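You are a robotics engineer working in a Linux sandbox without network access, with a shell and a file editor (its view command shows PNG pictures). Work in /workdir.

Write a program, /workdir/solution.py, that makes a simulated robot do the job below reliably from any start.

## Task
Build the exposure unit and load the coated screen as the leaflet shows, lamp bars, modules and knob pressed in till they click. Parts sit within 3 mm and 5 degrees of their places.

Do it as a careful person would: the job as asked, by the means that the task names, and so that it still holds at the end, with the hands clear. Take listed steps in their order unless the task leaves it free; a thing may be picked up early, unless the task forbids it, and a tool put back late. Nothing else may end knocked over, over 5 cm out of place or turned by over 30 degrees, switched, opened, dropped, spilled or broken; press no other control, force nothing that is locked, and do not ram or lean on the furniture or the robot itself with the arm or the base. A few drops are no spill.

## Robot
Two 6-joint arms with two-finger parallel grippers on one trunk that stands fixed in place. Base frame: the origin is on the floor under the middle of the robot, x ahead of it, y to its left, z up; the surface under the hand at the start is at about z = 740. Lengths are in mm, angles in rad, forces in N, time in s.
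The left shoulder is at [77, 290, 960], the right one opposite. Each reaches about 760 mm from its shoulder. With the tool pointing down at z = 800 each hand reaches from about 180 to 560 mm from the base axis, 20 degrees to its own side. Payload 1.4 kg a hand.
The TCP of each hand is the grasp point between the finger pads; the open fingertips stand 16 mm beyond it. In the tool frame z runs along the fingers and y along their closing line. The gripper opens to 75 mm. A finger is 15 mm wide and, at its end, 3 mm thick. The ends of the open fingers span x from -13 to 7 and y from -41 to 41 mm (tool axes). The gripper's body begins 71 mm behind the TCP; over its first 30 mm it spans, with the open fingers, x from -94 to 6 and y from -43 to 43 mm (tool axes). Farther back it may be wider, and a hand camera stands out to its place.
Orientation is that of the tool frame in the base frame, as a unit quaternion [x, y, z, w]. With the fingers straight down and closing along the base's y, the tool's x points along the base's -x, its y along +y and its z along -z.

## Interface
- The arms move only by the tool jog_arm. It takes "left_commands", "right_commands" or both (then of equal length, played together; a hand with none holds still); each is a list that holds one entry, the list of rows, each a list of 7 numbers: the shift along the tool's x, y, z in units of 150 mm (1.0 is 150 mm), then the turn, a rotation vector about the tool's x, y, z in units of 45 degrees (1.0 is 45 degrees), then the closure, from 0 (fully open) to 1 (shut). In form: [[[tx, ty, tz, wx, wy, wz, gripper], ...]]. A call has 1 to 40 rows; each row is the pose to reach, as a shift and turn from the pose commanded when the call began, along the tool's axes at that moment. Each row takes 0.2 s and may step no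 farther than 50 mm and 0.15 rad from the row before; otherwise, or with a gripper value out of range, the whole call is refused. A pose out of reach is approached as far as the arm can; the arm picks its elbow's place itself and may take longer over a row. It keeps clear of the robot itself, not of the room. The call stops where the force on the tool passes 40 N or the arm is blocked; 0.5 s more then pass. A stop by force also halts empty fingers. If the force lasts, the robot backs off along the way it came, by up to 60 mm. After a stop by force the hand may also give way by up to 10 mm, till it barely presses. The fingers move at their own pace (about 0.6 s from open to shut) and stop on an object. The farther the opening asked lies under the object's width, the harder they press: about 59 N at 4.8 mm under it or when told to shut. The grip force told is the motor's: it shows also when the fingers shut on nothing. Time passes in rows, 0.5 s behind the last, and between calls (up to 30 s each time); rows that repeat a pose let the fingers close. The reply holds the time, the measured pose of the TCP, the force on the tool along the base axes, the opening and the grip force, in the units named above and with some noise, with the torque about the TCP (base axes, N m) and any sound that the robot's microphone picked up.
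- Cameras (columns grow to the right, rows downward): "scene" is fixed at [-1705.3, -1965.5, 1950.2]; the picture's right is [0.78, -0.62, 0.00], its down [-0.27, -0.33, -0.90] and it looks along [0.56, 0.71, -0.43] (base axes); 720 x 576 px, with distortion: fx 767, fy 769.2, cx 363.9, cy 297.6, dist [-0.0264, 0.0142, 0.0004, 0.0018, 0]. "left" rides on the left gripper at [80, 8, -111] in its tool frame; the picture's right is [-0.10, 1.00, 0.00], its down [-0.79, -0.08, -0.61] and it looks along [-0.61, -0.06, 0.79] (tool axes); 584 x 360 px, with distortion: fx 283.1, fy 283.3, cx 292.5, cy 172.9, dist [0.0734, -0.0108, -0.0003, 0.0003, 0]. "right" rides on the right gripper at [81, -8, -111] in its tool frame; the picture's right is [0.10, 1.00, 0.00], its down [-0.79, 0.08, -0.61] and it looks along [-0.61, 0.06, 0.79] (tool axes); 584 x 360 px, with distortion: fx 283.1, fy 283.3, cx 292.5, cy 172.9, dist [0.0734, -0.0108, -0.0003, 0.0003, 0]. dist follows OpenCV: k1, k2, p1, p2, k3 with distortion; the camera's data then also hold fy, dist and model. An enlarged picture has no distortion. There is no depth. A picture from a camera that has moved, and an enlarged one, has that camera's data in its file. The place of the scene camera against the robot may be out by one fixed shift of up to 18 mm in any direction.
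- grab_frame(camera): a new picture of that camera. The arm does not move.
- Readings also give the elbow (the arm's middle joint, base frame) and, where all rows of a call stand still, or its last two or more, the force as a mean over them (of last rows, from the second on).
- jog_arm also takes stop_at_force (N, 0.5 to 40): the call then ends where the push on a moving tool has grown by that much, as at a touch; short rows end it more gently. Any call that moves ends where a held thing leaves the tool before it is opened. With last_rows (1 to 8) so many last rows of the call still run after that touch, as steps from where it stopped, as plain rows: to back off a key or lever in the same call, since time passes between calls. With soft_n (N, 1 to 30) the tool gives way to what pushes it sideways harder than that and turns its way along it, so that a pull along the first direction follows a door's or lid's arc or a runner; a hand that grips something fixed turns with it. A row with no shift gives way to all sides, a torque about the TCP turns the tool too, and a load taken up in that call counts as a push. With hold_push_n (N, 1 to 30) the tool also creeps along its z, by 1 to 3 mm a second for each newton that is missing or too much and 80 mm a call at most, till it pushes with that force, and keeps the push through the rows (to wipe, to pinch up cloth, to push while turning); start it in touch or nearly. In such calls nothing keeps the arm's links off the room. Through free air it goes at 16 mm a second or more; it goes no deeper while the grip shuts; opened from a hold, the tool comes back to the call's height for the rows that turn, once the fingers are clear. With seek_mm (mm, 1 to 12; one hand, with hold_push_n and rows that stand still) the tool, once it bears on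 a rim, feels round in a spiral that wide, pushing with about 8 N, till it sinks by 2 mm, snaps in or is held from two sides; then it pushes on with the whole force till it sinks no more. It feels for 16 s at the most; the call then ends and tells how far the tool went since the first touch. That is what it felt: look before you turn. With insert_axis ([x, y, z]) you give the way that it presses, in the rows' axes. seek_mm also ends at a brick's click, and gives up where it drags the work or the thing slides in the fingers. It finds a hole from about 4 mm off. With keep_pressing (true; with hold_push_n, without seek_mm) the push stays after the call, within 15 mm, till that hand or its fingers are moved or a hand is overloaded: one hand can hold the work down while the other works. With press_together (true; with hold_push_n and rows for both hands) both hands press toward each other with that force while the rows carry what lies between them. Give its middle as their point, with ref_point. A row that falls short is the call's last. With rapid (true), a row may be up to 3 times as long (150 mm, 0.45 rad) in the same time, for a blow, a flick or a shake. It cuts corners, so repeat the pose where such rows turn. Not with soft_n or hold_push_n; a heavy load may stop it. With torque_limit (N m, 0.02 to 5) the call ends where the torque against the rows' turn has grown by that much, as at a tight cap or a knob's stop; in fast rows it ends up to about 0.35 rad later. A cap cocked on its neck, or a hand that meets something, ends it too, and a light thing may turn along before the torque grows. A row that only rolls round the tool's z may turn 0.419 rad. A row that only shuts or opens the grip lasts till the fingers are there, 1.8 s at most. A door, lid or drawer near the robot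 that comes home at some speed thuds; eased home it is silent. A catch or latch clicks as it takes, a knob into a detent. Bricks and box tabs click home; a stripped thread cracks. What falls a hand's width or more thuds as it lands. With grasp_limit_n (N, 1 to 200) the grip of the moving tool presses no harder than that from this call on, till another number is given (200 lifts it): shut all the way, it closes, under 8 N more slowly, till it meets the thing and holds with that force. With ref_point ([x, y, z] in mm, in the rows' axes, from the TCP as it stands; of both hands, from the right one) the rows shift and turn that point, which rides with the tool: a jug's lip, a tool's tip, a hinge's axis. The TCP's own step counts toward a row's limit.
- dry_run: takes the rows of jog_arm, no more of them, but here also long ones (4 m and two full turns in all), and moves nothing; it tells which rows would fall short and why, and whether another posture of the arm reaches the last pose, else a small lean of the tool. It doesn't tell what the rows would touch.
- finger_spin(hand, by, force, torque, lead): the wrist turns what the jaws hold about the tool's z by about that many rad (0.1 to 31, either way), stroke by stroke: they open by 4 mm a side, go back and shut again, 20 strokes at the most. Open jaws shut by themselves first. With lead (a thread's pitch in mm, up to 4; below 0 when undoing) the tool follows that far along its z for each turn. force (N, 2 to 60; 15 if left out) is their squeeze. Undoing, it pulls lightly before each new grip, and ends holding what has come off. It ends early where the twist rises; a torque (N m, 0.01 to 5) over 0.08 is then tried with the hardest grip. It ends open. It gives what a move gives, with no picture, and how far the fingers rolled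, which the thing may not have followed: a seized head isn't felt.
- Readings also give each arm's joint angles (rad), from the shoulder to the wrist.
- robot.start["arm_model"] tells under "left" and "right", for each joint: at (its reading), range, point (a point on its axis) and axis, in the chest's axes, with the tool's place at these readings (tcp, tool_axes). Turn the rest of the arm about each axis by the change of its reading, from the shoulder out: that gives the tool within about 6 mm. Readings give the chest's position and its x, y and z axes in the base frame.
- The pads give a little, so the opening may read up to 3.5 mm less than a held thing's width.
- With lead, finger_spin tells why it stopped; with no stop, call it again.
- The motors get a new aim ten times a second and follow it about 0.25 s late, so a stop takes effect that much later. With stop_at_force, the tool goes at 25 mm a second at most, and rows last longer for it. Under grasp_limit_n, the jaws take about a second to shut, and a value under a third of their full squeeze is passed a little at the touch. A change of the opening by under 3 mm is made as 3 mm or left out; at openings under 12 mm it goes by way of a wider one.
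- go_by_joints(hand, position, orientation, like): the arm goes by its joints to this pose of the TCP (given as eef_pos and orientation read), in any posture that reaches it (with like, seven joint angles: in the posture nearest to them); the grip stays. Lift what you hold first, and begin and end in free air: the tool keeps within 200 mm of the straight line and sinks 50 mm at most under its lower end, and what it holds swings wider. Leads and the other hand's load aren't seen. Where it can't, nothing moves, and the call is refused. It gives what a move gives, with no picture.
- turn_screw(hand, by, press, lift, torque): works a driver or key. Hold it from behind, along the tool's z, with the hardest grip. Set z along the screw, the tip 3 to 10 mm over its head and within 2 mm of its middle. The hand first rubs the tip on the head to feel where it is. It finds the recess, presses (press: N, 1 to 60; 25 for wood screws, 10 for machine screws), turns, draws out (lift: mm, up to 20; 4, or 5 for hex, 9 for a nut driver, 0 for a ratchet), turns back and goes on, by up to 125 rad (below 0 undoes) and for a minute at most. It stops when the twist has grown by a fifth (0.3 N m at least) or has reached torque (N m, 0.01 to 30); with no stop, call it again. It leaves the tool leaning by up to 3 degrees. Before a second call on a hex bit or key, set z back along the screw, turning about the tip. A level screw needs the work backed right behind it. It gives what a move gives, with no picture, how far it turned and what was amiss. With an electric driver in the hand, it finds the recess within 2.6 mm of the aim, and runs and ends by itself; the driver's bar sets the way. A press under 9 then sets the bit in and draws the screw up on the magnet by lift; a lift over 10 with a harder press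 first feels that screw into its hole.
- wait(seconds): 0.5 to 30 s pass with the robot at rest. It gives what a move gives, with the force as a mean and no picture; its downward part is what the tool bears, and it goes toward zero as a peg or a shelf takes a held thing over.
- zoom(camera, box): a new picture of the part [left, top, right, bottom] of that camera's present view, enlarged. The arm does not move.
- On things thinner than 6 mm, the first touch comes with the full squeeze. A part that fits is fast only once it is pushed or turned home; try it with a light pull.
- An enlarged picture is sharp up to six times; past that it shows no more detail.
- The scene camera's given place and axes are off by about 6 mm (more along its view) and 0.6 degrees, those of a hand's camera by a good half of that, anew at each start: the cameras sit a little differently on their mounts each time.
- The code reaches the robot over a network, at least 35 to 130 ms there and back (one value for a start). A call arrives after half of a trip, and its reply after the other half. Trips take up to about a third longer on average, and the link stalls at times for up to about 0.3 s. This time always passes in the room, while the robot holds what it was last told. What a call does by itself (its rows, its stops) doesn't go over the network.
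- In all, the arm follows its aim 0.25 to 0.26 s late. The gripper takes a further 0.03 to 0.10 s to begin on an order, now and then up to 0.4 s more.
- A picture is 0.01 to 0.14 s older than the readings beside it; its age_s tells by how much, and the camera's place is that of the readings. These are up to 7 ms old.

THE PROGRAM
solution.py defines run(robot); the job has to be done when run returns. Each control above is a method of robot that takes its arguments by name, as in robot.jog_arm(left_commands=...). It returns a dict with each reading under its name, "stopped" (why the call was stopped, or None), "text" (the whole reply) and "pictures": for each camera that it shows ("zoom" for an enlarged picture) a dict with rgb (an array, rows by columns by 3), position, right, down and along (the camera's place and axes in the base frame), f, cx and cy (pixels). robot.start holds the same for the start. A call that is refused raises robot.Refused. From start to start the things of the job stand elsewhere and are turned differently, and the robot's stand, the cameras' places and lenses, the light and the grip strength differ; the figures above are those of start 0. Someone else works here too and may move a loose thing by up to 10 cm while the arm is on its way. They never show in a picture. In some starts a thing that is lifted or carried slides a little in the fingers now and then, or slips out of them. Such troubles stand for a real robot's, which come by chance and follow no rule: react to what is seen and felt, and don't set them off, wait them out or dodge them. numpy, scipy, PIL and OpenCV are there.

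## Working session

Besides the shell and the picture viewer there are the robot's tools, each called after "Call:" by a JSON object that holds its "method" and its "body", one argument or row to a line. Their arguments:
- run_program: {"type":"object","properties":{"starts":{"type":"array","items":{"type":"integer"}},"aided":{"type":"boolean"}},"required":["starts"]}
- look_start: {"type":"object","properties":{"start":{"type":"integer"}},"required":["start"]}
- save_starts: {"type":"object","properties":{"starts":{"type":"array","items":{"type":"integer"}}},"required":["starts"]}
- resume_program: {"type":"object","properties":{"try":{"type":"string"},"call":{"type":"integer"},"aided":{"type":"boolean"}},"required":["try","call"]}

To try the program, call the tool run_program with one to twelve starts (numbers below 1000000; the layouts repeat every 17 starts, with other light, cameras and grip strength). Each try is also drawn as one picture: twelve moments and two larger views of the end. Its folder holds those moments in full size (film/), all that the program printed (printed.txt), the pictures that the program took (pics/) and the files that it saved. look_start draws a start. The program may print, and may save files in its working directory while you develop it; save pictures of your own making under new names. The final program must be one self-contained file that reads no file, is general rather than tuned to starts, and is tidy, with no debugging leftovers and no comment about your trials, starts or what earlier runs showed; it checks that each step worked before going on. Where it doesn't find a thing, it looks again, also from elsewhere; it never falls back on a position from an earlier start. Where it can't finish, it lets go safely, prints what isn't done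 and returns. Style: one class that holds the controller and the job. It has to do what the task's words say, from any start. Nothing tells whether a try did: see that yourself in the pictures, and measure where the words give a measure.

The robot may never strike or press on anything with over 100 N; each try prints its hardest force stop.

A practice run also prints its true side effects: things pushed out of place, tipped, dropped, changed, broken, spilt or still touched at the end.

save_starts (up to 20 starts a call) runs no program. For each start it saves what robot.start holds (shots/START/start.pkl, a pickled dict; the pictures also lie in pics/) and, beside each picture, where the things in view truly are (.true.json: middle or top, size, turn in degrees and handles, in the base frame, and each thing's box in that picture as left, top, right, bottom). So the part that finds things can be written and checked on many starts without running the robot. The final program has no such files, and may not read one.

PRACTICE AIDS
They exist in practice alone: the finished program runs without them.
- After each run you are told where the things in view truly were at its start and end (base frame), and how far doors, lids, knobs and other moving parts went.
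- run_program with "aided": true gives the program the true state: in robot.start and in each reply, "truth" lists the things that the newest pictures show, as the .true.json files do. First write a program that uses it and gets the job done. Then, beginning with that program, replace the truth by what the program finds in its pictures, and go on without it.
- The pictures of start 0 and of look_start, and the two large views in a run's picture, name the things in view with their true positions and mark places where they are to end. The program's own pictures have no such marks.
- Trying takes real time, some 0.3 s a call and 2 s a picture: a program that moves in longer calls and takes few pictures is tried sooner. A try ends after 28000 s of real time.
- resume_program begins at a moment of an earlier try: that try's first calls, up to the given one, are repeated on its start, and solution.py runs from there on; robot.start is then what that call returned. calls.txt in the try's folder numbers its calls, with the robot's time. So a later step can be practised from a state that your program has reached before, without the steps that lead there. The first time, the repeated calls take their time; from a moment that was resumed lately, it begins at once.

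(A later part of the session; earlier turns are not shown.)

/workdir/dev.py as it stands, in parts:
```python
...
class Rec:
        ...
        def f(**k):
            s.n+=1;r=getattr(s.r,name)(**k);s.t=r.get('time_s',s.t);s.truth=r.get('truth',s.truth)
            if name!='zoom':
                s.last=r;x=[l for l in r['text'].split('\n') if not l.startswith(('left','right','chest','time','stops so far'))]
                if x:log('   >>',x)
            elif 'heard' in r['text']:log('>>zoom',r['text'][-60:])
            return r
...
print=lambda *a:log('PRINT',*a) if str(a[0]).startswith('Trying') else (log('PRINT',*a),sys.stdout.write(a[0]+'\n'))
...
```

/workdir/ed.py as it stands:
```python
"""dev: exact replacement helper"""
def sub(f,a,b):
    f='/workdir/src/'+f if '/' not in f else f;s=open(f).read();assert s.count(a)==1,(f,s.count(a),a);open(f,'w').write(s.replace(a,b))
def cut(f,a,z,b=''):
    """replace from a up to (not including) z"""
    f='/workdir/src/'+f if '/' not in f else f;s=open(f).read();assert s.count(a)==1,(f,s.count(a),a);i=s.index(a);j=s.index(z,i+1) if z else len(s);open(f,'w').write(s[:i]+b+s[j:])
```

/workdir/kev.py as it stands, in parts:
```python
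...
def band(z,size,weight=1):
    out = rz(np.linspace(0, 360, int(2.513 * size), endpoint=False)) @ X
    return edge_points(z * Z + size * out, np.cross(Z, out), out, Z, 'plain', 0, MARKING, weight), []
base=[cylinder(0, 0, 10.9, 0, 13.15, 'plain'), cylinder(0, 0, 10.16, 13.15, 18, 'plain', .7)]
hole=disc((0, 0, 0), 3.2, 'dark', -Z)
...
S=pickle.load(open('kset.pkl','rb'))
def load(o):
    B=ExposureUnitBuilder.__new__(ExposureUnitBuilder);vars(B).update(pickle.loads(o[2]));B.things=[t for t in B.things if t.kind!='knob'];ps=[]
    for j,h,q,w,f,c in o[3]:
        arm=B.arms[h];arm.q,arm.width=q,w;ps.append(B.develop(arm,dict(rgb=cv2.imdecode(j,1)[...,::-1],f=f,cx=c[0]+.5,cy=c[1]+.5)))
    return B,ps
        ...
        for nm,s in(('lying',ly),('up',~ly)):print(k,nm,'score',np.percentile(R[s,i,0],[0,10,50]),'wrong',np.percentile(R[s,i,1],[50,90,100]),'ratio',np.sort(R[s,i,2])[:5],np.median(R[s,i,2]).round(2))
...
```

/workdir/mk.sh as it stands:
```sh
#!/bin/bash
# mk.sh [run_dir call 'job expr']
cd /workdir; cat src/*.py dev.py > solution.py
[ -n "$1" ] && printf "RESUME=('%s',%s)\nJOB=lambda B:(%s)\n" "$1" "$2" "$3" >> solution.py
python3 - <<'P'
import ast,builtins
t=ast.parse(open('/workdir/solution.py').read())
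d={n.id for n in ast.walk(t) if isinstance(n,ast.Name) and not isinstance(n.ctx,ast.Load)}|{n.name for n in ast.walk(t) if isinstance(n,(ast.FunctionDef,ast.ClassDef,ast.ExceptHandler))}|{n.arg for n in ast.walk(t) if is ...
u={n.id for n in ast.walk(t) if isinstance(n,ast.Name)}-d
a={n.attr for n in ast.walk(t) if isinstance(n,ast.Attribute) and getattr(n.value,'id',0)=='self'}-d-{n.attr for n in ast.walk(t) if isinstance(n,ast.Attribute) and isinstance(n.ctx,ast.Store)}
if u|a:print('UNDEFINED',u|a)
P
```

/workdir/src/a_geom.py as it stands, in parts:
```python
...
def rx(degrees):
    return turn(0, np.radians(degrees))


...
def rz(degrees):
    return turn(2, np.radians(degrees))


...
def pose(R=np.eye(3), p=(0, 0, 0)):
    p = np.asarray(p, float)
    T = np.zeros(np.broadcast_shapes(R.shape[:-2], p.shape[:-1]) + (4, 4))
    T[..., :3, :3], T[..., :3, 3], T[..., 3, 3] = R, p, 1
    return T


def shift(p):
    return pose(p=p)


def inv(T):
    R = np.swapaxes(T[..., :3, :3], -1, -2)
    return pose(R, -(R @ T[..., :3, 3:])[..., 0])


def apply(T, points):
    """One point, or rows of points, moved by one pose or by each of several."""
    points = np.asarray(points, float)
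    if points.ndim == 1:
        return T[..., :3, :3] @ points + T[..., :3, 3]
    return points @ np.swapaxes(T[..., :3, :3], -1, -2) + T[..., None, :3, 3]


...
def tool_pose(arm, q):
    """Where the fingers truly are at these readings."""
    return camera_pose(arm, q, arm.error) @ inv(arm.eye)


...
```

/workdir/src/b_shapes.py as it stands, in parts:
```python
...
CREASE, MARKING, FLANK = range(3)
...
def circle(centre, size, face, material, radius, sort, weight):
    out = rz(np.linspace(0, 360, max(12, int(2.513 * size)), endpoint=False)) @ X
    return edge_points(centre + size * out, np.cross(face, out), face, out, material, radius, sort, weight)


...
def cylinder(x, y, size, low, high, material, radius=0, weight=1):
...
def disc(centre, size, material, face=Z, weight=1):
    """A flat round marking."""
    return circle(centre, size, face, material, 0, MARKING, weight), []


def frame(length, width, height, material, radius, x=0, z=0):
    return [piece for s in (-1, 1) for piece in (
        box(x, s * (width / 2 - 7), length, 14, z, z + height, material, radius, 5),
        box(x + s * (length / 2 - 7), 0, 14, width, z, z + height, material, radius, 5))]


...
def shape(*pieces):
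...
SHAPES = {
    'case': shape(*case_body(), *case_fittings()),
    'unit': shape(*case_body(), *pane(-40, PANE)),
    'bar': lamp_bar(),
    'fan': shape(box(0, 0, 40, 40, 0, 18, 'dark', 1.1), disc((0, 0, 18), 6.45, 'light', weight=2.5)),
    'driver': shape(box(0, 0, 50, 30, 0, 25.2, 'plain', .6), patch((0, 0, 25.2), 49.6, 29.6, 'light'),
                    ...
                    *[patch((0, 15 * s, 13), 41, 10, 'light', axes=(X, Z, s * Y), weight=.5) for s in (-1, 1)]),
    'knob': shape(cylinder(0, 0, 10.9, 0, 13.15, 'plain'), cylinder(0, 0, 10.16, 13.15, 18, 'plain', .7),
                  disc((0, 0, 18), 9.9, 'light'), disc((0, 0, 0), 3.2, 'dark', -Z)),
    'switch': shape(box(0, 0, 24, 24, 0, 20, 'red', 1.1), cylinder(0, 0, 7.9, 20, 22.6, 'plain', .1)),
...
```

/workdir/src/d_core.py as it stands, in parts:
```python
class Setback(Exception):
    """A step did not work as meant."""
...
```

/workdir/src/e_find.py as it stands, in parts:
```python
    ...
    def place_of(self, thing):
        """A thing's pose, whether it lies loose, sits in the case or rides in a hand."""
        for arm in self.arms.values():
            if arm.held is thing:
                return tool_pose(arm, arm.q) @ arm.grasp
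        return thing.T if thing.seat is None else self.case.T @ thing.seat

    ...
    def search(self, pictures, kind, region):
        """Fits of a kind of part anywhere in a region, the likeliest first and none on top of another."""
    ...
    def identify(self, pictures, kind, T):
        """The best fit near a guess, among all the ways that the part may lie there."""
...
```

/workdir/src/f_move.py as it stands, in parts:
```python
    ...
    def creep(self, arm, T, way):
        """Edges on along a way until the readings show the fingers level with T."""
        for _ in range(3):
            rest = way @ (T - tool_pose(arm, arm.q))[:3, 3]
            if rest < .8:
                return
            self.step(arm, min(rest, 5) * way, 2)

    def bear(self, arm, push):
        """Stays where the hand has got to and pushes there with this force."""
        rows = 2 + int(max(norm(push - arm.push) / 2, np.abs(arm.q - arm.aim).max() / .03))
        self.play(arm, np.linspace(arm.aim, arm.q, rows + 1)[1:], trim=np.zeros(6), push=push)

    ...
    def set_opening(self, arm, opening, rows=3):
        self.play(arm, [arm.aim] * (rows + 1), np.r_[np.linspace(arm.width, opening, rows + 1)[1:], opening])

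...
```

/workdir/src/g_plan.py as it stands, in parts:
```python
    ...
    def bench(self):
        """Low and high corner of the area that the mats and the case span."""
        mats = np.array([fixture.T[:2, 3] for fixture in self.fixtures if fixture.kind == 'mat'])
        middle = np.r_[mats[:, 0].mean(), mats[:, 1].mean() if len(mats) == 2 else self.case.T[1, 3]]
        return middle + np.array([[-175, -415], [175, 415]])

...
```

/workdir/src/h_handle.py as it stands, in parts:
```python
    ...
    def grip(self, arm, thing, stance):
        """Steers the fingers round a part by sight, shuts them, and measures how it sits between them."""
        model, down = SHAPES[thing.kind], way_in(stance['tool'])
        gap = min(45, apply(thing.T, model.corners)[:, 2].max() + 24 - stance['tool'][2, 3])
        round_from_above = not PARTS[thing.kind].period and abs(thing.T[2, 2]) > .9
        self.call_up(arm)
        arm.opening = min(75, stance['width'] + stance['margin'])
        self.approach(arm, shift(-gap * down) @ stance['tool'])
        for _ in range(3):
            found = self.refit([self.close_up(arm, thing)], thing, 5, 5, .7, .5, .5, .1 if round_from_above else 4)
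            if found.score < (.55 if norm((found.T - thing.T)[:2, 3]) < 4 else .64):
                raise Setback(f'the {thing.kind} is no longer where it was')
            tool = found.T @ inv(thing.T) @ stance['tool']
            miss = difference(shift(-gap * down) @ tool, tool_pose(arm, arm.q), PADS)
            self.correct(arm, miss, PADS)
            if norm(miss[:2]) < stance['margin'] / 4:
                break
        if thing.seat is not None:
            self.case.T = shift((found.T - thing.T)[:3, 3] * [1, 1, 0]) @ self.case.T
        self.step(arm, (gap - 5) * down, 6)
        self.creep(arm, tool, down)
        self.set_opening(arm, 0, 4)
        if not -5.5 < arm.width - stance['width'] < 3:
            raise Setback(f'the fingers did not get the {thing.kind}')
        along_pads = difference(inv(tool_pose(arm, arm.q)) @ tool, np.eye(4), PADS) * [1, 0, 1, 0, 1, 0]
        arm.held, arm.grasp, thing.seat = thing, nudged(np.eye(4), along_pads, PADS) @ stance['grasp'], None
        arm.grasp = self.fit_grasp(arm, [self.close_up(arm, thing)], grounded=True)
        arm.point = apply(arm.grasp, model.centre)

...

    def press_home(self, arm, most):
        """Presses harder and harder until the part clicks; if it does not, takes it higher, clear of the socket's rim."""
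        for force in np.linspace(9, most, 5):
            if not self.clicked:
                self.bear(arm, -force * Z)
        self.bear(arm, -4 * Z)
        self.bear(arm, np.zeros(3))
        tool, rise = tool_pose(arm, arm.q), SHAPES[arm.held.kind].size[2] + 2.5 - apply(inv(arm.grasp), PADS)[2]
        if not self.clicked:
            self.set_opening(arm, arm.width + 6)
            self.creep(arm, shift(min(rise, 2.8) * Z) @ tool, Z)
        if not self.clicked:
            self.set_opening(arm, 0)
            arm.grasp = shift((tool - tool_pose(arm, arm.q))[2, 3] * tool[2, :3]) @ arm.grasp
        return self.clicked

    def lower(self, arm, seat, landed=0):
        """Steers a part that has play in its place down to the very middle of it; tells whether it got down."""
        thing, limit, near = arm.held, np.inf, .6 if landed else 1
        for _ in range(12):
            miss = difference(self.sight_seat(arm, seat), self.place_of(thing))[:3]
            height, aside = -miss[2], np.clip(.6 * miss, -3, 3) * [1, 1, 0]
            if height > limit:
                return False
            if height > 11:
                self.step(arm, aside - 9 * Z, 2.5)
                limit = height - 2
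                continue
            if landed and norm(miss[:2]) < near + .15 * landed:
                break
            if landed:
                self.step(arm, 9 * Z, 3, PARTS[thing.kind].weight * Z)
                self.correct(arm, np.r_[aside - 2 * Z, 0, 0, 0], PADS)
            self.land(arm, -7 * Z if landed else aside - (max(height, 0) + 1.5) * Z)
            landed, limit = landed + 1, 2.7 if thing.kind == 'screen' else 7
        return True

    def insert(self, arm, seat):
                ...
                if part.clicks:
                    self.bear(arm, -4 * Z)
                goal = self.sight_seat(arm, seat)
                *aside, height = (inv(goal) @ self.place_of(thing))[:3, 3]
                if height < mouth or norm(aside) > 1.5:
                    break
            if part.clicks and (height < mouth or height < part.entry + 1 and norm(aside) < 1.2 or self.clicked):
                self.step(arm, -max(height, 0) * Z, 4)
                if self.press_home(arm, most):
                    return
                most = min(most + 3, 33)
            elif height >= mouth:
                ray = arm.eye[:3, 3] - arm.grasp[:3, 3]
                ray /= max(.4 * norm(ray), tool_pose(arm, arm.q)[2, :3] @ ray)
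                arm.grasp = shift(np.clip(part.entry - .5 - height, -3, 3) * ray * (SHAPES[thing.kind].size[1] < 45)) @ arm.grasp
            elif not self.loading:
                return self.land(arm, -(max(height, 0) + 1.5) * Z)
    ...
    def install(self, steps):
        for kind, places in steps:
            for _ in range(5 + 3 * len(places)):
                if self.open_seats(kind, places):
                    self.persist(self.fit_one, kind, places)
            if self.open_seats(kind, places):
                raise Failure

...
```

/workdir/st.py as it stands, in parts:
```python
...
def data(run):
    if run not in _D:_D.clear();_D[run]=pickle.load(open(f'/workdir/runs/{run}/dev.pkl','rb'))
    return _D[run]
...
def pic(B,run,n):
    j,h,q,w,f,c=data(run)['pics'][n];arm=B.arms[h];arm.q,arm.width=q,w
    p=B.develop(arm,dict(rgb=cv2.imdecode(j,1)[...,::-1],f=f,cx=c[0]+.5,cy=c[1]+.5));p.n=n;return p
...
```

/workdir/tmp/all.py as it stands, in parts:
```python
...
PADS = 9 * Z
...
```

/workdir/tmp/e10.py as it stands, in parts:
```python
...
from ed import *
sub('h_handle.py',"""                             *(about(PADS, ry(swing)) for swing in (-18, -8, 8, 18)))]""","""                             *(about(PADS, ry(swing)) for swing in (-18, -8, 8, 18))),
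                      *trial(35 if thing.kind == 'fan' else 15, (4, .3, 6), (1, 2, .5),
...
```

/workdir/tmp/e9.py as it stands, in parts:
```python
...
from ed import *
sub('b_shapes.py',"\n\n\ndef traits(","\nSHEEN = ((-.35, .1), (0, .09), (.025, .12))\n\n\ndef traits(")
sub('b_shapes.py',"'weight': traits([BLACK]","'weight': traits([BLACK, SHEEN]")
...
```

```bash
cd /workdir && python3 - <<'E'
s=open('kev.py').read()
a=s.index("M={");b=s.index("S=pickle")
s=s[:a]+'''def mk(z,r,w,bd,rad=.5,top=9.8): return shape(cylinder(0, 0, 10.9, 0, 13.15, 'plain',rad),base[1],disc((0, 0, 18), top, 'plain'),disc((0, 0, 0), 3.2, 'plain', -Z),disc((0, 0, 0), 10.2, 'plain', -Z,bd),band(z,r,w))
M={'c':mk(12.6,10.9,2,0),'d':mk(12.6,10.9,2,1),'e':mk(12.3,10.9,2,1),'f':mk(12.6,10.9,3,1),'g':mk(12.6,10.9,2,1,.2,9.6)}
'''+s[b:]+"    print([(S[i][0],S[i][1],R[i,1].round(2)) for i in np.argsort(R[:,1,2])[:4]])\n"
open('kev.py','w').write(s)
E
python3 kev.py
```

```text
c lying score [0.69 0.89 0.95] wrong [0.73 0.8  0.93] ratio [0.33 0.44 1.38 1.66 1.75] 2.08
c up score [0.94 0.98 0.99] wrong [0.7  0.74 0.78] ratio [2.37 2.59 2.61 2.67 2.72] 3.41
d lying score [0.61 0.89 0.95] wrong [0.71 0.8  0.93] ratio [0.32 0.44 1.61 1.96 1.97] 2.12
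d up score [0.94 0.98 0.99] wrong [0.74 0.79 0.8 ] ratio [1.66 1.79 1.81 1.83 1.85] 2.17
e lying score [0.66 0.9  0.95] wrong [0.71 0.79 0.93] ratio [0.34 0.36 1.56 1.9  2.  ] 2.25
e up score [0.93 0.98 0.99] wrong [0.74 0.78 0.79] ratio [1.63 1.78 1.81 1.84 1.86] 2.13
f lying score [0.62 0.88 0.95] wrong [0.73 0.81 0.93] ratio [0.39 0.55 1.59 1.65 1.88] 2.44
f up score [0.95 0.98 0.99] wrong [0.74 0.8  0.82] ratio [1.73 1.83 1.86 1.92 1.94] 2.17
g lying score [0.66 0.9  0.95] wrong [0.71 0.78 0.92] ratio [0.33 0.43 1.61 1.93 2.03] 2.2
g up score [0.91 0.97 0.98] wrong [0.74 0.78 0.8 ] ratio [1.57 1.64 1.65 1.66 1.7 ] 1.99
[('030_start46', 488, array([0.61, 0.89, 0.32])), ('027_start41', 135, array([0.77, 0.93, 0.44])), ('030_start46', 517, array([0.94, 0.78, 1.61])), ('030_start67', 167, array([0.99, 0.78, 1.66]))]
```

```bash
cd /workdir && grep -n "traits(" src/b_shapes.py | cut -c1-140 | sed -n 2,6p; python3 - <<'E'
from ed import *
sub('b_shapes.py','''def frame(length''','''def band(z, size, weight):
    """A line round a cylinder."""
    edges = circle(z * Z, size, Z, 'plain', 0, MARKING, weight)
    edges['face'], edges['other'] = edges['other'].copy(), Z
    return edges, []


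def frame(length''')
sub('b_shapes.py',"""cylinder(0, 0, 10.9, 0, 13.15, 'plain'), cylinder(0, 0, 10.16, 13.15, 18, 'plain', .7),
                  disc((0, 0, 18), 9.9, 'light'), disc((0, 0, 0), 3.2, 'dark', -Z)),""",
"""cylinder(0, 0, 10.9, 0, 13.15, 'plain', .5), cylinder(0, 0, 10.16, 13.15, 18, 'plain', .7),
                  band(12.4, 10.9, 2), disc((0, 0, 18), 9.8, 'plain'),
                  disc((0, 0, 0), 10.2, 'plain', -Z, .6), disc((0, 0, 0), 3.2, 'plain', -Z)),""")
sub('h_handle.py',"if not -5.5 < arm.width - stance['width'] < 3:","if not -max(3.8, .11 * stance['width']) < arm.width - stance['width'] < 3:")
cut('h_handle.py',"    def press_home","    def lower(",'''    def press_home(self, arm, goal, most):
        """Presses harder and harder until the part clicks; if it does not, takes it higher, clear of the socket's rim."""
        thing, width = arm.held, arm.width
        for force in np.linspace(9, most, 5):
            if not self.clicked:
                self.bear(arm, -force * Z)
        self.bear(arm, -4 * Z)
        in_socket = (inv(goal) @ self.place_of(thing))[2, 3] < 5
        self.bear(arm, np.zeros(3))
        tool, rise = tool_pose(arm, arm.q), SHAPES[thing.kind].size[2] + 2.5 - apply(inv(arm.grasp), PADS)[2]
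        if in_socket and not self.clicked:
            self.set_opening(arm, width + 6)
            self.creep(arm, shift(min(rise, 2.8) * Z) @ tool, Z)
        if in_socket and not self.clicked:
            self.set_opening(arm, 0)
            arm.grasp = shift((tool - tool_pose(arm, arm.q))[2, 3] * tool[2, :3]) @ arm.grasp
            if arm.width < width / 2:
                raise Setback(f'the fingers lost the {thing.kind}')
        return self.clicked

''')
sub('h_handle.py',"self.press_home(arm, most)","self.press_home(arm, goal, most)")
E
sed -n '/def press_home/,/def lower/p' src/h_handle.py | tail -5
cat > kev2.py <<'E'
from kev import *
def two(o):
    B,ps=load(o);rng=np.random.default_rng(o[1]);B.chance=rng;r=[]
    for i in range(4):
        c=apply(o[4],SHAPES['knob'].centre);R=[np.eye(3),rx(180),rz(rng.uniform(0,360))@rx(90),rz(rng.uniform(0,360))@rx(90)][i]
        r.append(B.identify(ps,'knob',pose(R,c+rng.normal(0,2,3)-R@SHAPES['knob'].centre)))
    b=max(r,key=lambda f:f.merit);bad=sum(f.T[:3,2]@b.T[:3,2]<.97 for f in r);rank=None
    if o[1]<200:
        wide=[pic(B,o[0],n) for n in data(o[0])['pics'] if n<28];cs=sorted(B.search(wide,'knob',B.bench()+[[-70,-70],[110,70]]),key=lambda f:-f.score)
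        rank=next(((i,round(float(f.score),2)) for i,f in enumerate(cs) if norm(apply(f.T,SHAPES['knob'].centre)-c)<15),-1)
    return o[0][4:],int(bad),round(float(min(f.score for f in r)),2),rank
R=Pool(2).map(two,S);print([r for r in R if r[1] or r[2]<.88 or r[3]==-1 or r[3] and (r[3][0] or r[3][1]<.8)],len(R))
E
time python3 kev2.py
```

```text
208:    'screen': traits([PINK, PLY], 180, 9, by_rim(70, 55, 15.5, 17, 18.5), weight=1),
209:    'pane': traits([GREY], 180, 7.3, by_rim(86, 71, 8.5, 10.5), weight=2.7),
210:    'pad': traits([PLY, BLACK, WHITE], 180, 17, across('any', 14.5, 48), weight=.7),
211:    'bar': traits([PURPLE, WHITE], 180, 6.6, [*across('y', 14, .5, 10, 12.5), ('z', 15.4, (0, -10, 7.7))], 4, [rx(90)], True),
212:    'weight': traits([BLACK, SHEEN], 0, 41.3, across('y', 52, 12), weight=3),
            if arm.width < width / 2:
                raise Setback(f'the fingers lost the {thing.kind}')
        return self.clicked

    def lower(self, arm, seat, landed=0):
[('start18', 0, 0.97, (0, 0.78)), ('start20', 0, 0.99, (0, 0.65)), ('start22', 0, 0.93, (4, 0.5)), ('start47', 0, 0.98, (0, 0.75)), ('start43', 0, 0.99, (1, 0.89)), ('start49', 0, 0.98, (1, 0.65)), ('start67', 0, 0.99, (0, 0.77))] 62
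real	4m22.791s
user	8m27.712s
sys	0m8.988s
```

```bash
cd /workdir; cat > kev3.py <<'E'
from kev import *
NEW=SHAPES['knob'];OLD=shape(*base,disc((0, 0, 18), 9.9, 'light'),hole)
def two(o):
    B,ps=load(o);c=apply(o[4],NEW.centre);r=[o[0][4:]]
    wide=[pic(B,o[0],n) for n in data(o[0])['pics'] if n<28]
    for m in (OLD,NEW):
        SHAPES['knob']=m
        cs=sorted(B.search(wide,'knob',B.bench()+[[-70,-70],[110,70]]),key=lambda f:-f.score)
        r.append(next(((i,round(float(f.score),2)) for i,f in enumerate(cs) if norm(apply(f.T,m.centre)-c)<15),(-1,0)))
    return r
R=Pool(2).map(two,[o for o in S if o[1]<200]);print([r for r in R if r[1][0] or r[2][0] or min(r[1][1],r[2][1])<.8],np.mean([[r[1][1],r[2][1]] for r in R],0))
E
python3 kev3.py
```

```text
[['start18', (0, 0.78), (0, 0.78)], ['start20', (0, 0.66), (0, 0.65)], ['start22', (3, 0.52), (4, 0.5)], ['start33', (0, 0.79), (0, 0.8)], ['start47', (0, 0.77), (0, 0.75)], ['start43', (0, 0.94), (1, 0.89)], ['start49', (1, 0.65), (1, 0.65)], ['start67', (0, 0.79), (0, 0.77)]] [0.91 0.89]
```

```bash
cd /workdir && python3 - <<'E'
from ed import *
sub('h_handle.py',"range(5 + 3 * len(places))","range(8 + 4 * len(places))")
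E
./mk.sh
```

```text
(no output)
```

Call:
{"method": "run_program", "body": {
  "starts": [124,141,120,137,127,131,126,135,130,133,132,129],
  "aided": true
}}

```text
start 124: the program ran to its end; ended at 3505 s after 2322 calls; force stops 0; side effects: none; picture: runs/038_start124/film.png
truly, at the start (base frame, mm): exposure unit case middle [530.0, 210.0, 759.0], turned -89.0 degrees; corner post middle [546.0, 413.0, 780.0], turned -19.0 degrees; corner post middle [670.0, 360.0, 771.0], turned 53.0 degrees; corner post middle [385.0, 362.0, 771.0], turned -106.0 degrees; corner post middle [454.0, 469.0, 780.0], turned 171.0 degrees; framed glass pane middle [650.0, 562.0, 755.0], turned -172.0 degrees; coated screen middle [377.0, 588.0, 758.0], turned -109.0 degrees; pressure pad middle [617.0, -39.0, 780.0], turned -92.0 degrees; ring weight middle [644.0, -224.0, 759.0], turned 135.0 degrees; lamp bar middle [297.0, -177.0, 747.0], turned -88.0 degrees; lamp bar middle [513.0, -14.0, 757.0], turned 62.0 degrees; lamp bar middle [444.0, -31.0, 757.0], turned -92.0 degrees; lamp bar middle [340.0, -10.0, 757.0], turned -144.0 degrees; lamp driver middle [674.0, -151.0, 763.0], turned 8.0 degrees; cooling fan middle [407.0, -218.0, 756.0], turned -78.0 degrees; switch module middle [560.0, -160.0, 760.0], turned -21.0 degrees
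truly, at the end (base frame, mm): exposure unit case middle [355.0, 338.0, 768.0], turned -15.0 degrees; corner post middle [252.0, 437.0, 800.0], turned -162.0 degrees; corner post middle [670.0, 360.0, 771.0], turned 53.0 degrees; corner post middle [380.0, 254.0, 784.0], turned -38.0 degrees; corner post middle [214.0, 301.0, 784.0], turned 30.0 degrees; framed glass pane middle [650.0, 562.0, 755.0], turned -172.0 degrees; coated screen middle [377.0, 588.0, 758.0], turned -109.0 degrees; pressure pad middle [617.0, -39.0, 780.0], turned -92.0 degrees; ring weight middle [644.0, -224.0, 759.0], turned 135.0 degrees; lamp bar middle [331.0, 400.0, 775.0], turned 165.0 degrees; lamp bar middle [321.0, 365.0, 771.0], turned -15.0 degrees; lamp bar middle [312.0, 331.0, 767.0], turned -15.0 degrees; lamp bar middle [302.0, 296.0, 763.0], turned 165.0 degrees; lamp driver middle [430.0, 484.0, 764.0], turned -151.0 degrees; cooling fan middle [454.0, 321.0, 786.0], turned 164.0 degrees; switch module middle [417.0, 254.0, 780.0], turned 164.0 degrees
Giving up.
Not in place: 1 x post, 1 x pane, 1 x screen, 1 x pad, 1 x weight

start 141: the program ran to its end; ended at 3944 s after 2405 calls; force stops 0; side effects: none; picture: runs/038_start141/film.png
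truly, at the start (base frame, mm): exposure unit case middle [530.0, 210.0, 759.0], turned -89.0 degrees; corner post middle [546.0, 413.0, 780.0], turned -19.0 degrees; corner post middle [670.0, 360.0, 771.0], turned 53.0 degrees; corner post middle [385.0, 362.0, 771.0], turned -106.0 degrees; corner post middle [454.0, 469.0, 780.0], turned 171.0 degrees; framed glass pane middle [650.0, 562.0, 755.0], turned -172.0 degrees; coated screen middle [377.0, 588.0, 758.0], turned -109.0 degrees; pressure pad middle [617.0, -39.0, 780.0], turned -92.0 degrees; ring weight middle [644.0, -224.0, 759.0], turned 135.0 degrees; lamp bar middle [297.0, -177.0, 747.0], turned -88.0 degrees; lamp bar middle [513.0, -14.0, 757.0], turned 62.0 degrees; lamp bar middle [444.0, -31.0, 757.0], turned -92.0 degrees; lamp bar middle [340.0, -10.0, 757.0], turned -144.0 degrees; lamp driver middle [674.0, -151.0, 763.0], turned 8.0 degrees; cooling fan middle [407.0, -218.0, 756.0], turned -78.0 degrees; switch module middle [560.0, -160.0, 760.0], turned -21.0 degrees
truly, at the end (base frame, mm): exposure unit case middle [372.0, 184.0, 759.0], turned -84.0 degrees; corner post middle [307.0, 131.0, 783.0], turned -4.0 degrees; corner post middle [670.0, 360.0, 771.0], turned 53.0 degrees; corner post middle [429.0, 317.0, 783.0], turned -100.0 degrees; corner post middle [288.0, 302.0, 783.0], turned -41.0 degrees; framed glass pane middle [650.0, 562.0, 755.0], turned -172.0 degrees; coated screen middle [377.0, 588.0, 758.0], turned -109.0 degrees; pressure pad middle [616.0, -40.0, 780.0], turned -92.0 degrees; ring weight middle [645.0, -225.0, 759.0], turned 135.0 degrees; lamp bar middle [422.0, 230.0, 760.0], turned -84.0 degrees; lamp bar middle [386.0, 226.0, 760.0],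 turned -84.0 degrees; lamp bar middle [350.0, 222.0, 760.0], turned -84.0 degrees; lamp bar middle [314.0, 218.0, 760.0], turned 97.0 degrees; lamp driver middle [386.0, 12.0, 764.0], turned 148.0 degrees; cooling fan middle [395.0, 86.0, 775.0], turned 95.0 degrees; switch module middle [320.0, 96.0, 778.0], turned 96.0 degrees
Giving up.
Not in place: 1 x post, 1 x pane, 1 x screen, 1 x pad, 1 x weight

start 120: the program ran to its end; ended at 1699 s after 1111 calls; force stops 0; side effects: none; picture: runs/038_start120/film.png
truly, at the start (base frame, mm): exposure unit case middle [533.0, 40.0, 759.0], turned -92.0 degrees; corner post middle [368.0, 211.0, 771.0], turned -28.0 degrees; corner post middle [290.0, 237.0, 780.0], turned -17.0 degrees; corner post middle [482.0, 241.0, 780.0], turned 17.0 degrees; corner post middle [415.0, 195.0, 748.0], turned 6.0 degrees; framed glass pane middle [552.0, 382.0, 755.0], turned 7.0 degrees; coated screen middle [363.0, 396.0, 758.0], turned -84.0 degrees; pressure pad middle [570.0, -190.0, 780.0], turned -90.0 degrees; ring weight middle [624.0, -380.0, 757.0], turned -143.0 degrees; lamp bar middle [485.0, -190.0, 757.0], turned -90.0 degrees; lamp bar middle [319.0, -135.0, 757.0], turned -32.0 degrees; lamp bar middle [369.0, -311.0, 757.0], turned 180.0 degrees; lamp bar middle [422.0, -398.0, 747.0], turned -10.0 degrees; lamp driver middle [498.0, -306.0, 764.0], turned 47.0 degrees; cooling fan middle [343.0, -261.0, 758.0], turned -174.0 degrees; switch module middle [445.0, -191.0, 760.0], turned -173.0 degrees
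truly, at the end (base frame, mm): exposure unit case middle [511.0, 38.0, 759.0], turned -91.0 degrees; corner post middle [441.0, 165.0, 783.0], turned -80.0 degrees; corner post middle [440.0, -7.0, 783.0], turned -169.0 degrees; corner post middle [583.0, 164.0, 783.0], turned 55.0 degrees; corner post middle [582.0, -8.0, 783.0], turned -125.0 degrees; framed glass pane middle [512.0, 79.0, 813.0], turned -91.0 degrees; coated screen middle [512.0, 78.0, 819.0], turned 89.0 degrees; pressure pad middle [512.0, 79.0, 843.0], turned 90.0 degrees; ring weight middle [512.0, 78.0, 845.0], turned -67.0 degrees; lamp bar middle [457.0, 79.0, 760.0], turned -91.0 degrees; lamp bar middle [529.0, 78.0, 760.0], turned 90.0 degrees; lamp driver middle [578.0, -62.0, 781.0], turned 89.0 degrees; switch module middle [448.0, -43.0, 778.0], turned -90.0 degrees; red peg middle [320.0, -450.0, 748.0], turned -20.0 degrees; red peg middle [320.0, -528.0, 748.0], turned 10.0 degrees; red peg middle [320.0, -606.0, 748.0], turned -8.0 degrees
The unit is built and the screen is loaded.

start 137: the program ran to its end; ended at 1588 s after 1014 calls; force stops 0; side effects: none; picture: runs/038_start137/film.png
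truly, at the start (base frame, mm): exposure unit case middle [533.0, 40.0, 759.0], turned -92.0 degrees; corner post middle [368.0, 211.0, 771.0], turned -28.0 degrees; corner post middle [290.0, 237.0, 780.0], turned -17.0 degrees; corner post middle [482.0, 241.0, 780.0], turned 17.0 degrees; corner post middle [415.0, 195.0, 748.0], turned 6.0 degrees; framed glass pane middle [552.0, 382.0, 755.0], turned 7.0 degrees; coated screen middle [363.0, 396.0, 758.0], turned -84.0 degrees; pressure pad middle [570.0, -190.0, 780.0], turned -90.0 degrees; ring weight middle [624.0, -380.0, 757.0], turned -143.0 degrees; lamp bar middle [485.0, -190.0, 757.0], turned -90.0 degrees; lamp bar middle [319.0, -135.0, 757.0], turned -32.0 degrees; lamp bar middle [369.0, -311.0, 757.0], turned 180.0 degrees; lamp bar middle [422.0, -398.0, 747.0], turned -10.0 degrees; lamp driver middle [498.0, -306.0, 764.0], turned 47.0 degrees; cooling fan middle [343.0, -261.0, 758.0], turned -174.0 degrees; switch module middle [445.0, -191.0, 760.0], turned -173.0 degrees
truly, at the end (base frame, mm): exposure unit case middle [504.0, 41.0, 759.0], turned -92.0 degrees; corner post middle [431.0, -2.0, 783.0], turned 128.0 degrees; corner post middle [580.0, 164.0, 783.0], turned -174.0 degrees; corner post middle [438.0, 169.0, 783.0], turned -23.0 degrees; corner post middle [573.0, -8.0, 783.0], turned 93.0 degrees; framed glass pane middle [507.0, 80.0, 813.0], turned -92.0 degrees; coated screen middle [507.0, 80.0, 819.0], turned -93.0 degrees; pressure pad middle [506.0, 80.0, 843.0], turned 87.0 degrees; ring weight middle [507.0, 80.0, 845.0], turned -152.0 degrees; lamp bar middle [488.0, 81.0, 760.0], turned -92.0 degrees; lamp bar middle [524.0, 80.0, 760.0], turned 88.0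 degrees; lamp bar middle [452.0, 83.0, 760.0], turned -92.0 degrees; lamp bar middle [560.0, 78.0, 760.0], turned 88.0 degrees; lamp driver middle [568.0, -62.0, 781.0], turned 88.0 degrees; cooling fan middle [512.0, -60.0, 775.0], turned 88.0 degrees; switch module middle [439.0, -39.0, 778.0], turned -92.0 degrees
The unit is built and the screen is loaded.

start 127: the program ran to its end; ended at 1374 s after 894 calls; force stops 0; side effects: none; picture: runs/038_start127/film.png
truly, at the start (base frame, mm): exposure unit case middle [500.0, 50.0, 759.0], turned -90.0 degrees; corner post middle [349.0, 205.0, 771.0], turned 64.0 degrees; corner post middle [386.0, 268.0, 780.0], turned -143.0 degrees; corner post middle [461.0, 211.0, 771.0], turned 88.0 degrees; corner post middle [563.0, 290.0, 780.0], turned 106.0 degrees; framed glass pane middle [606.0, 419.0, 755.0], turned -15.0 degrees; coated screen middle [397.0, 435.0, 758.0], turned 72.0 degrees; pressure pad middle [621.0, -219.0, 780.0], turned -93.0 degrees; ring weight middle [387.0, -366.0, 760.0], turned -171.0 degrees; lamp bar middle [537.0, -215.0, 757.0], turned -93.0 degrees; lamp bar middle [493.0, -213.0, 757.0], turned -93.0 degrees; lamp bar middle [449.0, -211.0, 757.0], turned -93.0 degrees; lamp bar middle [341.0, -194.0, 757.0], turned -89.0 degrees; lamp driver middle [401.0, -240.0, 764.0], turned -103.0 degrees; cooling fan middle [662.0, -371.0, 758.0], turned -147.0 degrees; switch module middle [517.0, -350.0, 760.0], turned -155.0 degrees
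truly, at the end (base frame, mm): exposure unit case middle [468.0, 58.0, 759.0], turned -90.0 degrees; corner post middle [396.0, 184.0, 783.0], turned -117.0 degrees; corner post middle [397.0, 12.0, 783.0], turned -146.0 degrees; corner post middle [538.0, 184.0, 783.0], turned 58.0 degrees; corner post middle [539.0, 12.0, 783.0], turned -65.0 degrees; framed glass pane middle [468.0, 98.0, 813.0], turned -90.0 degrees; coated screen middle [469.0, 97.0, 819.0], turned -89.0 degrees; pressure pad middle [468.0, 98.0, 843.0], turned 90.0 degrees; ring weight middle [468.0, 98.0, 845.0], turned 81.0 degrees; lamp bar middle [486.0, 98.0, 760.0], turned -90.0 degrees; lamp bar middle [522.0, 98.0, 760.0], turned -90.0 degrees; lamp bar middle [414.0, 98.0, 760.0], turned -90.0 degrees; lamp bar middle [450.0, 98.0, 760.0], turned -90.0 degrees; lamp driver middle [536.0, -42.0, 781.0], turned -89.0 degrees; cooling fan middle [480.0, -42.0, 775.0], turned -179.0 degrees; switch module middle [406.0, -24.0, 778.0], turned -89.0 degrees
The unit is built and the screen is loaded.

start 131: the program ran to its end; ended at 1436 s after 883 calls; force stops 0; side effects: none; picture: runs/038_start131/film.png
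truly, at the start (base frame, mm): exposure unit case middle [356.0, -1.0, 759.0], turned -100.0 degrees; corner post middle [266.0, 345.0, 771.0], turned -157.0 degrees; corner post middle [421.0, 192.0, 780.0], turned 3.0 degrees; corner post middle [326.0, 208.0, 780.0], turned -120.0 degrees; framed glass pane middle [548.0, 351.0, 755.0], turned 62.0 degrees; coated screen middle [355.0, 330.0, 758.0], turned -90.0 degrees; pressure pad middle [570.0, -240.0, 780.0], turned -90.0 degrees; ring weight middle [571.0, -409.0, 760.0], turned -159.0 degrees; lamp bar middle [314.0, -287.0, 757.0], turned -92.0 degrees; lamp bar middle [441.0, -240.0, 757.0], turned -90.0 degrees; lamp bar middle [397.0, -240.0, 757.0], turned -90.0 degrees; lamp bar middle [353.0, -240.0, 757.0], turned -90.0 degrees; lamp driver middle [417.0, -434.0, 761.0], turned -44.0 degrees; cooling fan middle [390.0, -354.0, 758.0], turned 90.0 degrees; switch module middle [286.0, -388.0, 760.0], turned 5.0 degrees; timer knob middle [263.0, -314.0, 751.0], turned -89.0 degrees
truly, at the end (base frame, mm): exposure unit case middle [356.0, -1.0, 759.0], turned -100.0 degrees; corner post middle [418.0, -59.0, 783.0], turned -8.0 degrees; corner post middle [448.0, 111.0, 783.0], turned 153.0 degrees; corner post middle [278.0, -34.0, 783.0], turned -51.0 degrees; corner post middle [308.0, 136.0, 783.0], turned -23.0 degrees; framed glass pane middle [362.0, 38.0, 813.0], turned -100.0 degrees; coated screen middle [363.0, 39.0, 819.0], turned -99.0 degrees; pressure pad middle [362.0, 39.0, 843.0], turned 80.0 degrees; ring weight middle [362.0, 39.0, 845.0], turned -99.0 degrees; lamp bar middle [310.0, 48.0, 760.0], turned -100.0 degrees; lamp bar middle [345.0, 41.0, 760.0], turned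 -100.0 degrees; lamp bar middle [381.0, 35.0, 760.0], turned -100.0 degrees; lamp bar middle [416.0, 29.0, 760.0], turned -100.0 degrees; lamp driver middle [406.0, -111.0, 781.0], turned 80.0 degrees; cooling fan middle [350.0, -102.0, 775.0], turned -10.0 degrees; switch module middle [281.0, -71.0, 778.0], turned 80.0 degrees
The unit is built and the screen is loaded.

start 126: the program ran to its end; ended at 1719 s after 1028 calls; force stops 0; side effects: none; picture: runs/038_start126/film.png
truly, at the start (base frame, mm): exposure unit case middle [512.0, 195.0, 759.0], turned -89.0 degrees; corner post middle [441.0, 435.0, 780.0], turned -135.0 degrees; corner post middle [413.0, 383.0, 771.0], turned -3.0 degrees; corner post middle [315.0, 558.0, 771.0], turned 59.0 degrees; corner post middle [350.0, 387.0, 771.0], turned 136.0 degrees; framed glass pane middle [615.0, 583.0, 755.0], turned 81.0 degrees; coated screen middle [412.0, 574.0, 758.0], turned -91.0 degrees; pressure pad middle [615.0, -58.0, 780.0], turned -74.0 degrees; ring weight middle [691.0, -196.0, 757.0], turned 65.0 degrees; lamp bar middle [535.0, -40.0, 757.0], turned -90.0 degrees; lamp bar middle [491.0, -40.0, 757.0], turned -90.0 degrees; lamp bar middle [447.0, -40.0, 757.0], turned -90.0 degrees; lamp bar middle [354.0, 25.0, 757.0], turned 118.0 degrees; lamp driver middle [543.0, -191.0, 764.0], turned 28.0 degrees; cooling fan middle [368.0, -81.0, 758.0], turned 44.0 degrees; switch module middle [328.0, -182.0, 760.0], turned 133.0 degrees
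truly, at the end (base frame, mm): exposure unit case middle [488.0, 197.0, 759.0], turned -89.0 degrees; corner post middle [418.0, 150.0, 783.0], turned 56.0 degrees; corner post middle [415.0, 322.0, 783.0], turned -132.0 degrees; corner post middle [560.0, 152.0, 783.0], turned 161.0 degrees; corner post middle [557.0, 325.0, 783.0], turned 34.0 degrees; framed glass pane middle [488.0, 238.0, 813.0], turned 91.0 degrees; coated screen middle [486.0, 237.0, 819.0], turned -89.0 degrees; pressure pad middle [487.0, 237.0, 843.0], turned 91.0 degrees; ring weight middle [487.0, 238.0, 845.0], turned 119.0 degrees; lamp bar middle [469.0, 237.0, 760.0], turned 91.0 degrees; lamp bar middle [433.0, 236.0, 760.0], turned -89.0 degrees; lamp bar middle [505.0, 237.0, 760.0], turned -89.0 degrees; lamp bar middle [541.0, 238.0, 760.0], turned -89.0 degrees; lamp driver middle [557.0, 98.0, 781.0], turned -89.0 degrees; cooling fan middle [501.0, 97.0, 775.0], turned 1.0 degrees; timer knob middle [427.0, 75.0, 776.0], turned 179.0 degrees
The unit is built and the screen is loaded.

start 135: the program ran to its end; ended at 1771 s after 1086 calls; force stops 0; side effects: none; picture: runs/038_start135/film.png
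truly, at the start (base frame, mm): exposure unit case middle [542.0, 5.0, 759.0], turned -86.0 degrees; corner post middle [500.0, 268.0, 780.0], turned 70.0 degrees; corner post middle [419.0, 209.0, 780.0], turned -71.0 degrees; corner post middle [488.0, 229.0, 780.0], turned -56.0 degrees; corner post middle [542.0, 285.0, 780.0], turned 87.0 degrees; framed glass pane middle [615.0, 401.0, 755.0], turned -11.0 degrees; coated screen middle [398.0, 394.0, 758.0], turned 166.0 degrees; pressure pad middle [605.0, -235.0, 780.0], turned -89.0 degrees; ring weight middle [449.0, -384.0, 760.0], turned -53.0 degrees; lamp bar middle [520.0, -237.0, 757.0], turned -89.0 degrees; lamp bar middle [476.0, -238.0, 757.0], turned -89.0 degrees; lamp bar middle [432.0, -238.0, 757.0], turned -89.0 degrees; lamp bar middle [333.0, -210.0, 757.0], turned -130.0 degrees; lamp driver middle [561.0, -345.0, 764.0], turned 44.0 degrees; cooling fan middle [684.0, -422.0, 753.0], turned -49.0 degrees; switch module middle [579.0, -439.0, 752.0], turned 169.0 degrees
truly, at the end (base frame, mm): exposure unit case middle [519.0, 7.0, 759.0], turned -85.0 degrees; corner post middle [593.0, -33.0, 783.0], turned 60.0 degrees; corner post middle [451.0, -44.0, 783.0], turned 57.0 degrees; corner post middle [438.0, 127.0, 783.0], turned 60.0 degrees; framed glass pane middle [516.0, 47.0, 813.0], turned -85.0 degrees; coated screen middle [517.0, 48.0, 819.0], turned 94.0 degrees; pressure pad middle [516.0, 46.0, 843.0], turned 94.0 degrees; ring weight middle [516.0, 46.0, 845.0], turned -151.0 degrees; lamp bar middle [462.0, 43.0, 760.0], turned -85.0 degrees; lamp bar middle [569.0, 51.0, 760.0], turned -85.0 degrees; lamp bar middle [497.0, 46.0, 760.0], turned -85.0 degrees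; lamp bar middle [533.0, 49.0, 760.0], turned -85.0 degrees; lamp driver middle [594.0, -87.0, 781.0], turned 95.0 degrees; cooling fan middle [538.0, -91.0, 775.0], turned -175.0 degrees; switch module middle [463.0, -79.0, 778.0], turned 95.0 degrees; timer knob middle [466.0, -119.0, 776.0], turned -156.0 degrees
The unit is built and the screen is loaded.

start 130: the program ran to its end; ended at 1743 s after 1115 calls; force stops 0; side effects: none; picture: runs/038_start130/film.png
truly, at the start (base frame, mm): exposure unit case middle [567.0, 105.0, 759.0], turned -88.0 degrees; corner post middle [453.0, 320.0, 780.0], turned -74.0 degrees; corner post middle [393.0, 269.0, 771.0], turned -54.0 degrees; corner post middle [334.0, 417.0, 780.0], turned 66.0 degrees; corner post middle [338.0, 372.0, 780.0], turned 92.0 degrees; framed glass pane middle [602.0, 517.0, 755.0], turned 44.0 degrees; coated screen middle [378.0, 533.0, 758.0], turned 97.0 degrees; pressure pad middle [605.0, -144.0, 780.0], turned -87.0 degrees; ring weight middle [575.0, -330.0, 759.0], turned 76.0 degrees; lamp bar middle [520.0, -149.0, 757.0], turned -87.0 degrees; lamp bar middle [340.0, -58.0, 754.0], turned -90.0 degrees; lamp bar middle [432.0, -154.0, 757.0], turned -87.0 degrees; lamp bar middle [388.0, -157.0, 757.0], turned -87.0 degrees; lamp driver middle [328.0, -321.0, 764.0], turned -167.0 degrees; cooling fan middle [497.0, -282.0, 758.0], turned 3.0 degrees; switch module middle [468.0, -330.0, 760.0], turned 58.0 degrees
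truly, at the end (base frame, mm): exposure unit case middle [535.0, 100.0, 759.0], turned -87.0 degrees; corner post middle [457.0, 222.0, 783.0], turned -47.0 degrees; corner post middle [466.0, 50.0, 783.0], turned -11.0 degrees; corner post middle [599.0, 229.0, 783.0], turned 82.0 degrees; corner post middle [608.0, 58.0, 783.0], turned 14.0 degrees; framed glass pane middle [534.0, 139.0, 813.0], turned -87.0 degrees; coated screen middle [533.0, 140.0, 819.0], turned -87.0 degrees; pressure pad middle [533.0, 139.0, 843.0], turned 93.0 degrees; ring weight middle [534.0, 140.0, 845.0], turned 104.0 degrees; lamp bar middle [587.0, 142.0, 760.0], turned 93.0 degrees; lamp bar middle [479.0, 137.0, 760.0], turned -87.0 degrees; lamp bar middle [515.0, 139.0, 760.0], turned -87.0 degrees; lamp bar middle [551.0, 141.0, 760.0], turned 93.0 degrees; lamp driver middle [608.0, 3.0, 781.0], turned -87.0 degrees; cooling fan middle [552.0, 0.0, 775.0], turned 3.0 degrees; switch module middle [477.0, 15.0, 778.0], turned 93.0 degrees
The unit is built and the screen is loaded.

start 133: the program ran to its end; ended at 1627 s after 1052 calls; force stops 0; side effects: none; picture: runs/038_start133/film.png
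truly, at the start (base frame, mm): exposure unit case middle [500.0, 0.0, 759.0], turned -90.0 degrees; corner post middle [588.0, 147.0, 770.0], turned -169.0 degrees; corner post middle [690.0, 251.0, 771.0], turned 101.0 degrees; corner post middle [356.0, 274.0, 780.0], turned -17.0 degrees; corner post middle [475.0, 147.0, 771.0], turned 147.0 degrees; framed glass pane middle [635.0, 374.0, 755.0], turned 10.0 degrees; coated screen middle [397.0, 406.0, 758.0], turned 6.0 degrees; pressure pad middle [620.0, -240.0, 780.0], turned -90.0 degrees; ring weight middle [620.0, -370.0, 760.0], turned -90.0 degrees; lamp bar middle [359.0, -225.0, 757.0], turned -85.0 degrees; lamp bar middle [490.0, -203.0, 757.0], turned -148.0 degrees; lamp bar middle [521.0, -418.0, 757.0], turned -177.0 degrees; lamp bar middle [403.0, -240.0, 757.0], turned -90.0 degrees; lamp driver middle [537.0, -354.0, 764.0], turned 133.0 degrees; cooling fan middle [689.0, -377.0, 755.0], turned -115.0 degrees; switch module middle [422.0, -351.0, 760.0], turned 145.0 degrees
truly, at the end (base frame, mm): exposure unit case middle [476.0, 8.0, 759.0], turned -89.0 degrees; corner post middle [548.0, -36.0, 783.0], turned 58.0 degrees; corner post middle [406.0, -40.0, 783.0], turned 0.0 degrees; corner post middle [402.0, 132.0, 783.0], turned -93.0 degrees; corner post middle [544.0, 136.0, 783.0], turned 38.0 degrees; framed glass pane middle [475.0, 47.0, 813.0], turned -88.0 degrees; coated screen middle [475.0, 49.0, 819.0], turned -89.0 degrees; pressure pad middle [474.0, 48.0, 843.0], turned -89.0 degrees; ring weight middle [474.0, 48.0, 845.0], turned -41.0 degrees; lamp bar middle [529.0, 49.0, 760.0], turned -88.0 degrees; lamp driver middle [546.0, -91.0, 781.0], turned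 91.0 degrees; cooling fan middle [490.0, -92.0, 775.0], turned -178.0 degrees; red peg middle [370.0, -500.0, 748.0], turned -20.0 degrees; red peg middle [370.0, -578.0, 748.0], turned 10.0 degrees; red peg middle [370.0, -656.0, 748.0], turned -8.0 degrees; parts board middle [500.0, 295.0, 750.0], turned -90.0 degrees
The unit is built and the screen is loaded.

start 132: the program ran to its end; ended at 1518 s after 972 calls; force stops 0; side effects: none; picture: runs/038_start132/film.png
truly, at the start (base frame, mm): exposure unit case middle [425.0, 42.0, 759.0], turned 20.0 degrees; corner post middle [345.0, 178.0, 748.0], turned -4.0 degrees; corner post middle [593.0, 216.0, 780.0], turned -119.0 degrees; corner post middle [493.0, 210.0, 780.0], turned -88.0 degrees; corner post middle [393.0, 322.0, 780.0], turned -15.0 degrees; framed glass pane middle [584.0, 410.0, 755.0], turned -141.0 degrees; coated screen middle [352.0, 463.0, 758.0], turned 179.0 degrees; pressure pad middle [626.0, -263.0, 779.0], turned 175.0 degrees; ring weight middle [610.0, -378.0, 758.0], turned 168.0 degrees; lamp bar middle [528.0, -236.0, 757.0], turned -83.0 degrees; lamp bar middle [437.0, -201.0, 757.0], turned -96.0 degrees; lamp bar middle [393.0, -196.0, 757.0], turned -96.0 degrees; lamp bar middle [414.0, -320.0, 757.0], turned -178.0 degrees; lamp driver middle [306.0, -316.0, 764.0], turned -115.0 degrees; cooling fan middle [403.0, -373.0, 758.0], turned 167.0 degrees; switch module middle [339.0, -401.0, 752.0], turned -16.0 degrees
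truly, at the end (base frame, mm): exposure unit case middle [425.0, 42.0, 759.0], turned 20.0 degrees; corner post middle [493.0, -9.0, 783.0], turned -119.0 degrees; corner post middle [331.0, -68.0, 783.0], turned 66.0 degrees; corner post middle [282.0, 65.0, 783.0], turned 122.0 degrees; framed glass pane middle [389.0, 29.0, 813.0], turned -160.0 degrees; coated screen middle [387.0, 29.0, 819.0], turned -159.0 degrees; pressure pad middle [388.0, 28.0, 843.0], turned -160.0 degrees; ring weight middle [388.0, 29.0, 845.0], turned 81.0 degrees; lamp bar middle [406.0, -23.0, 760.0], turned -159.0 degrees; lamp driver middle [495.0, 140.0, 781.0], turned 20.0 degrees; cooling fan middle [515.0, 88.0, 775.0], turned -70.0 degrees; switch module middle [524.0, 12.0, 778.0], turned 111.0 degrees; timer knob middle [561.0, 26.0, 776.0], turned 80.0 degrees; red peg middle [323.0, -450.0, 748.0], turned -20.0 degrees; red peg middle [320.0, -531.0, 748.0], turned 4.0 degrees; red peg middle [320.0, -606.0, 748.0], turned -8.0 degrees
The unit is built and the screen is loaded.

start 129: the program ran to its end; ended at 1548 s after 959 calls; force stops 0; side effects: none; picture: runs/038_start129/film.png
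truly, at the start (base frame, mm): exposure unit case middle [477.0, 25.0, 759.0], turned 0.0 degrees; corner post middle [573.0, 222.0, 780.0], turned 34.0 degrees; corner post middle [345.0, 280.0, 780.0], turned -109.0 degrees; corner post middle [279.0, 182.0, 748.0], turned -1.0 degrees; corner post middle [264.0, 408.0, 771.0], turned 73.0 degrees; framed glass pane middle [567.0, 406.0, 755.0], turned 149.0 degrees; coated screen middle [355.0, 380.0, 758.0], turned -90.0 degrees; pressure pad middle [576.0, -204.0, 780.0], turned -90.0 degrees; ring weight middle [554.0, -314.0, 760.0], turned 1.0 degrees; lamp bar middle [491.0, -205.0, 757.0], turned -90.0 degrees; lamp bar middle [443.0, -176.0, 757.0], turned -77.0 degrees; lamp bar middle [403.0, -205.0, 757.0], turned -90.0 degrees; lamp bar middle [359.0, -205.0, 757.0], turned -90.0 degrees; lamp driver middle [289.0, -352.0, 764.0], turned -104.0 degrees; cooling fan middle [577.0, -382.0, 758.0], turned 52.0 degrees; switch module middle [616.0, -291.0, 760.0], turned -74.0 degrees
truly, at the end (base frame, mm): exposure unit case middle [452.0, 23.0, 759.0], turned 0.0 degrees; corner post middle [497.0, 94.0, 783.0], turned 19.0 degrees; corner post middle [327.0, -49.0, 783.0], turned -11.0 degrees; corner post middle [498.0, -48.0, 783.0], turned -124.0 degrees; corner post middle [325.0, 93.0, 783.0], turned -168.0 degrees; framed glass pane middle [412.0, 23.0, 813.0], turned -180.0 degrees; coated screen middle [413.0, 23.0, 819.0], turned 1.0 degrees; pressure pad middle [412.0, 22.0, 843.0], turned 0.0 degrees; ring weight middle [412.0, 23.0, 845.0], turned -97.0 degrees; lamp bar middle [411.0, 40.0, 760.0], turned 0.0 degrees; lamp bar middle [412.0, -32.0, 760.0], turned 1.0 degrees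; lamp bar middle [411.0, 76.0, 760.0], turned 1.0 degrees; lamp bar middle [412.0, 4.0, 760.0], turned -179.0 degrees; lamp driver middle [551.0, 92.0, 781.0], turned 1.0 degrees; cooling fan middle [551.0, 36.0, 775.0], turned 1.0 degrees; switch module middle [534.0, -39.0, 778.0], turned -89.0 degrees
The unit is built and the screen is loaded.
```

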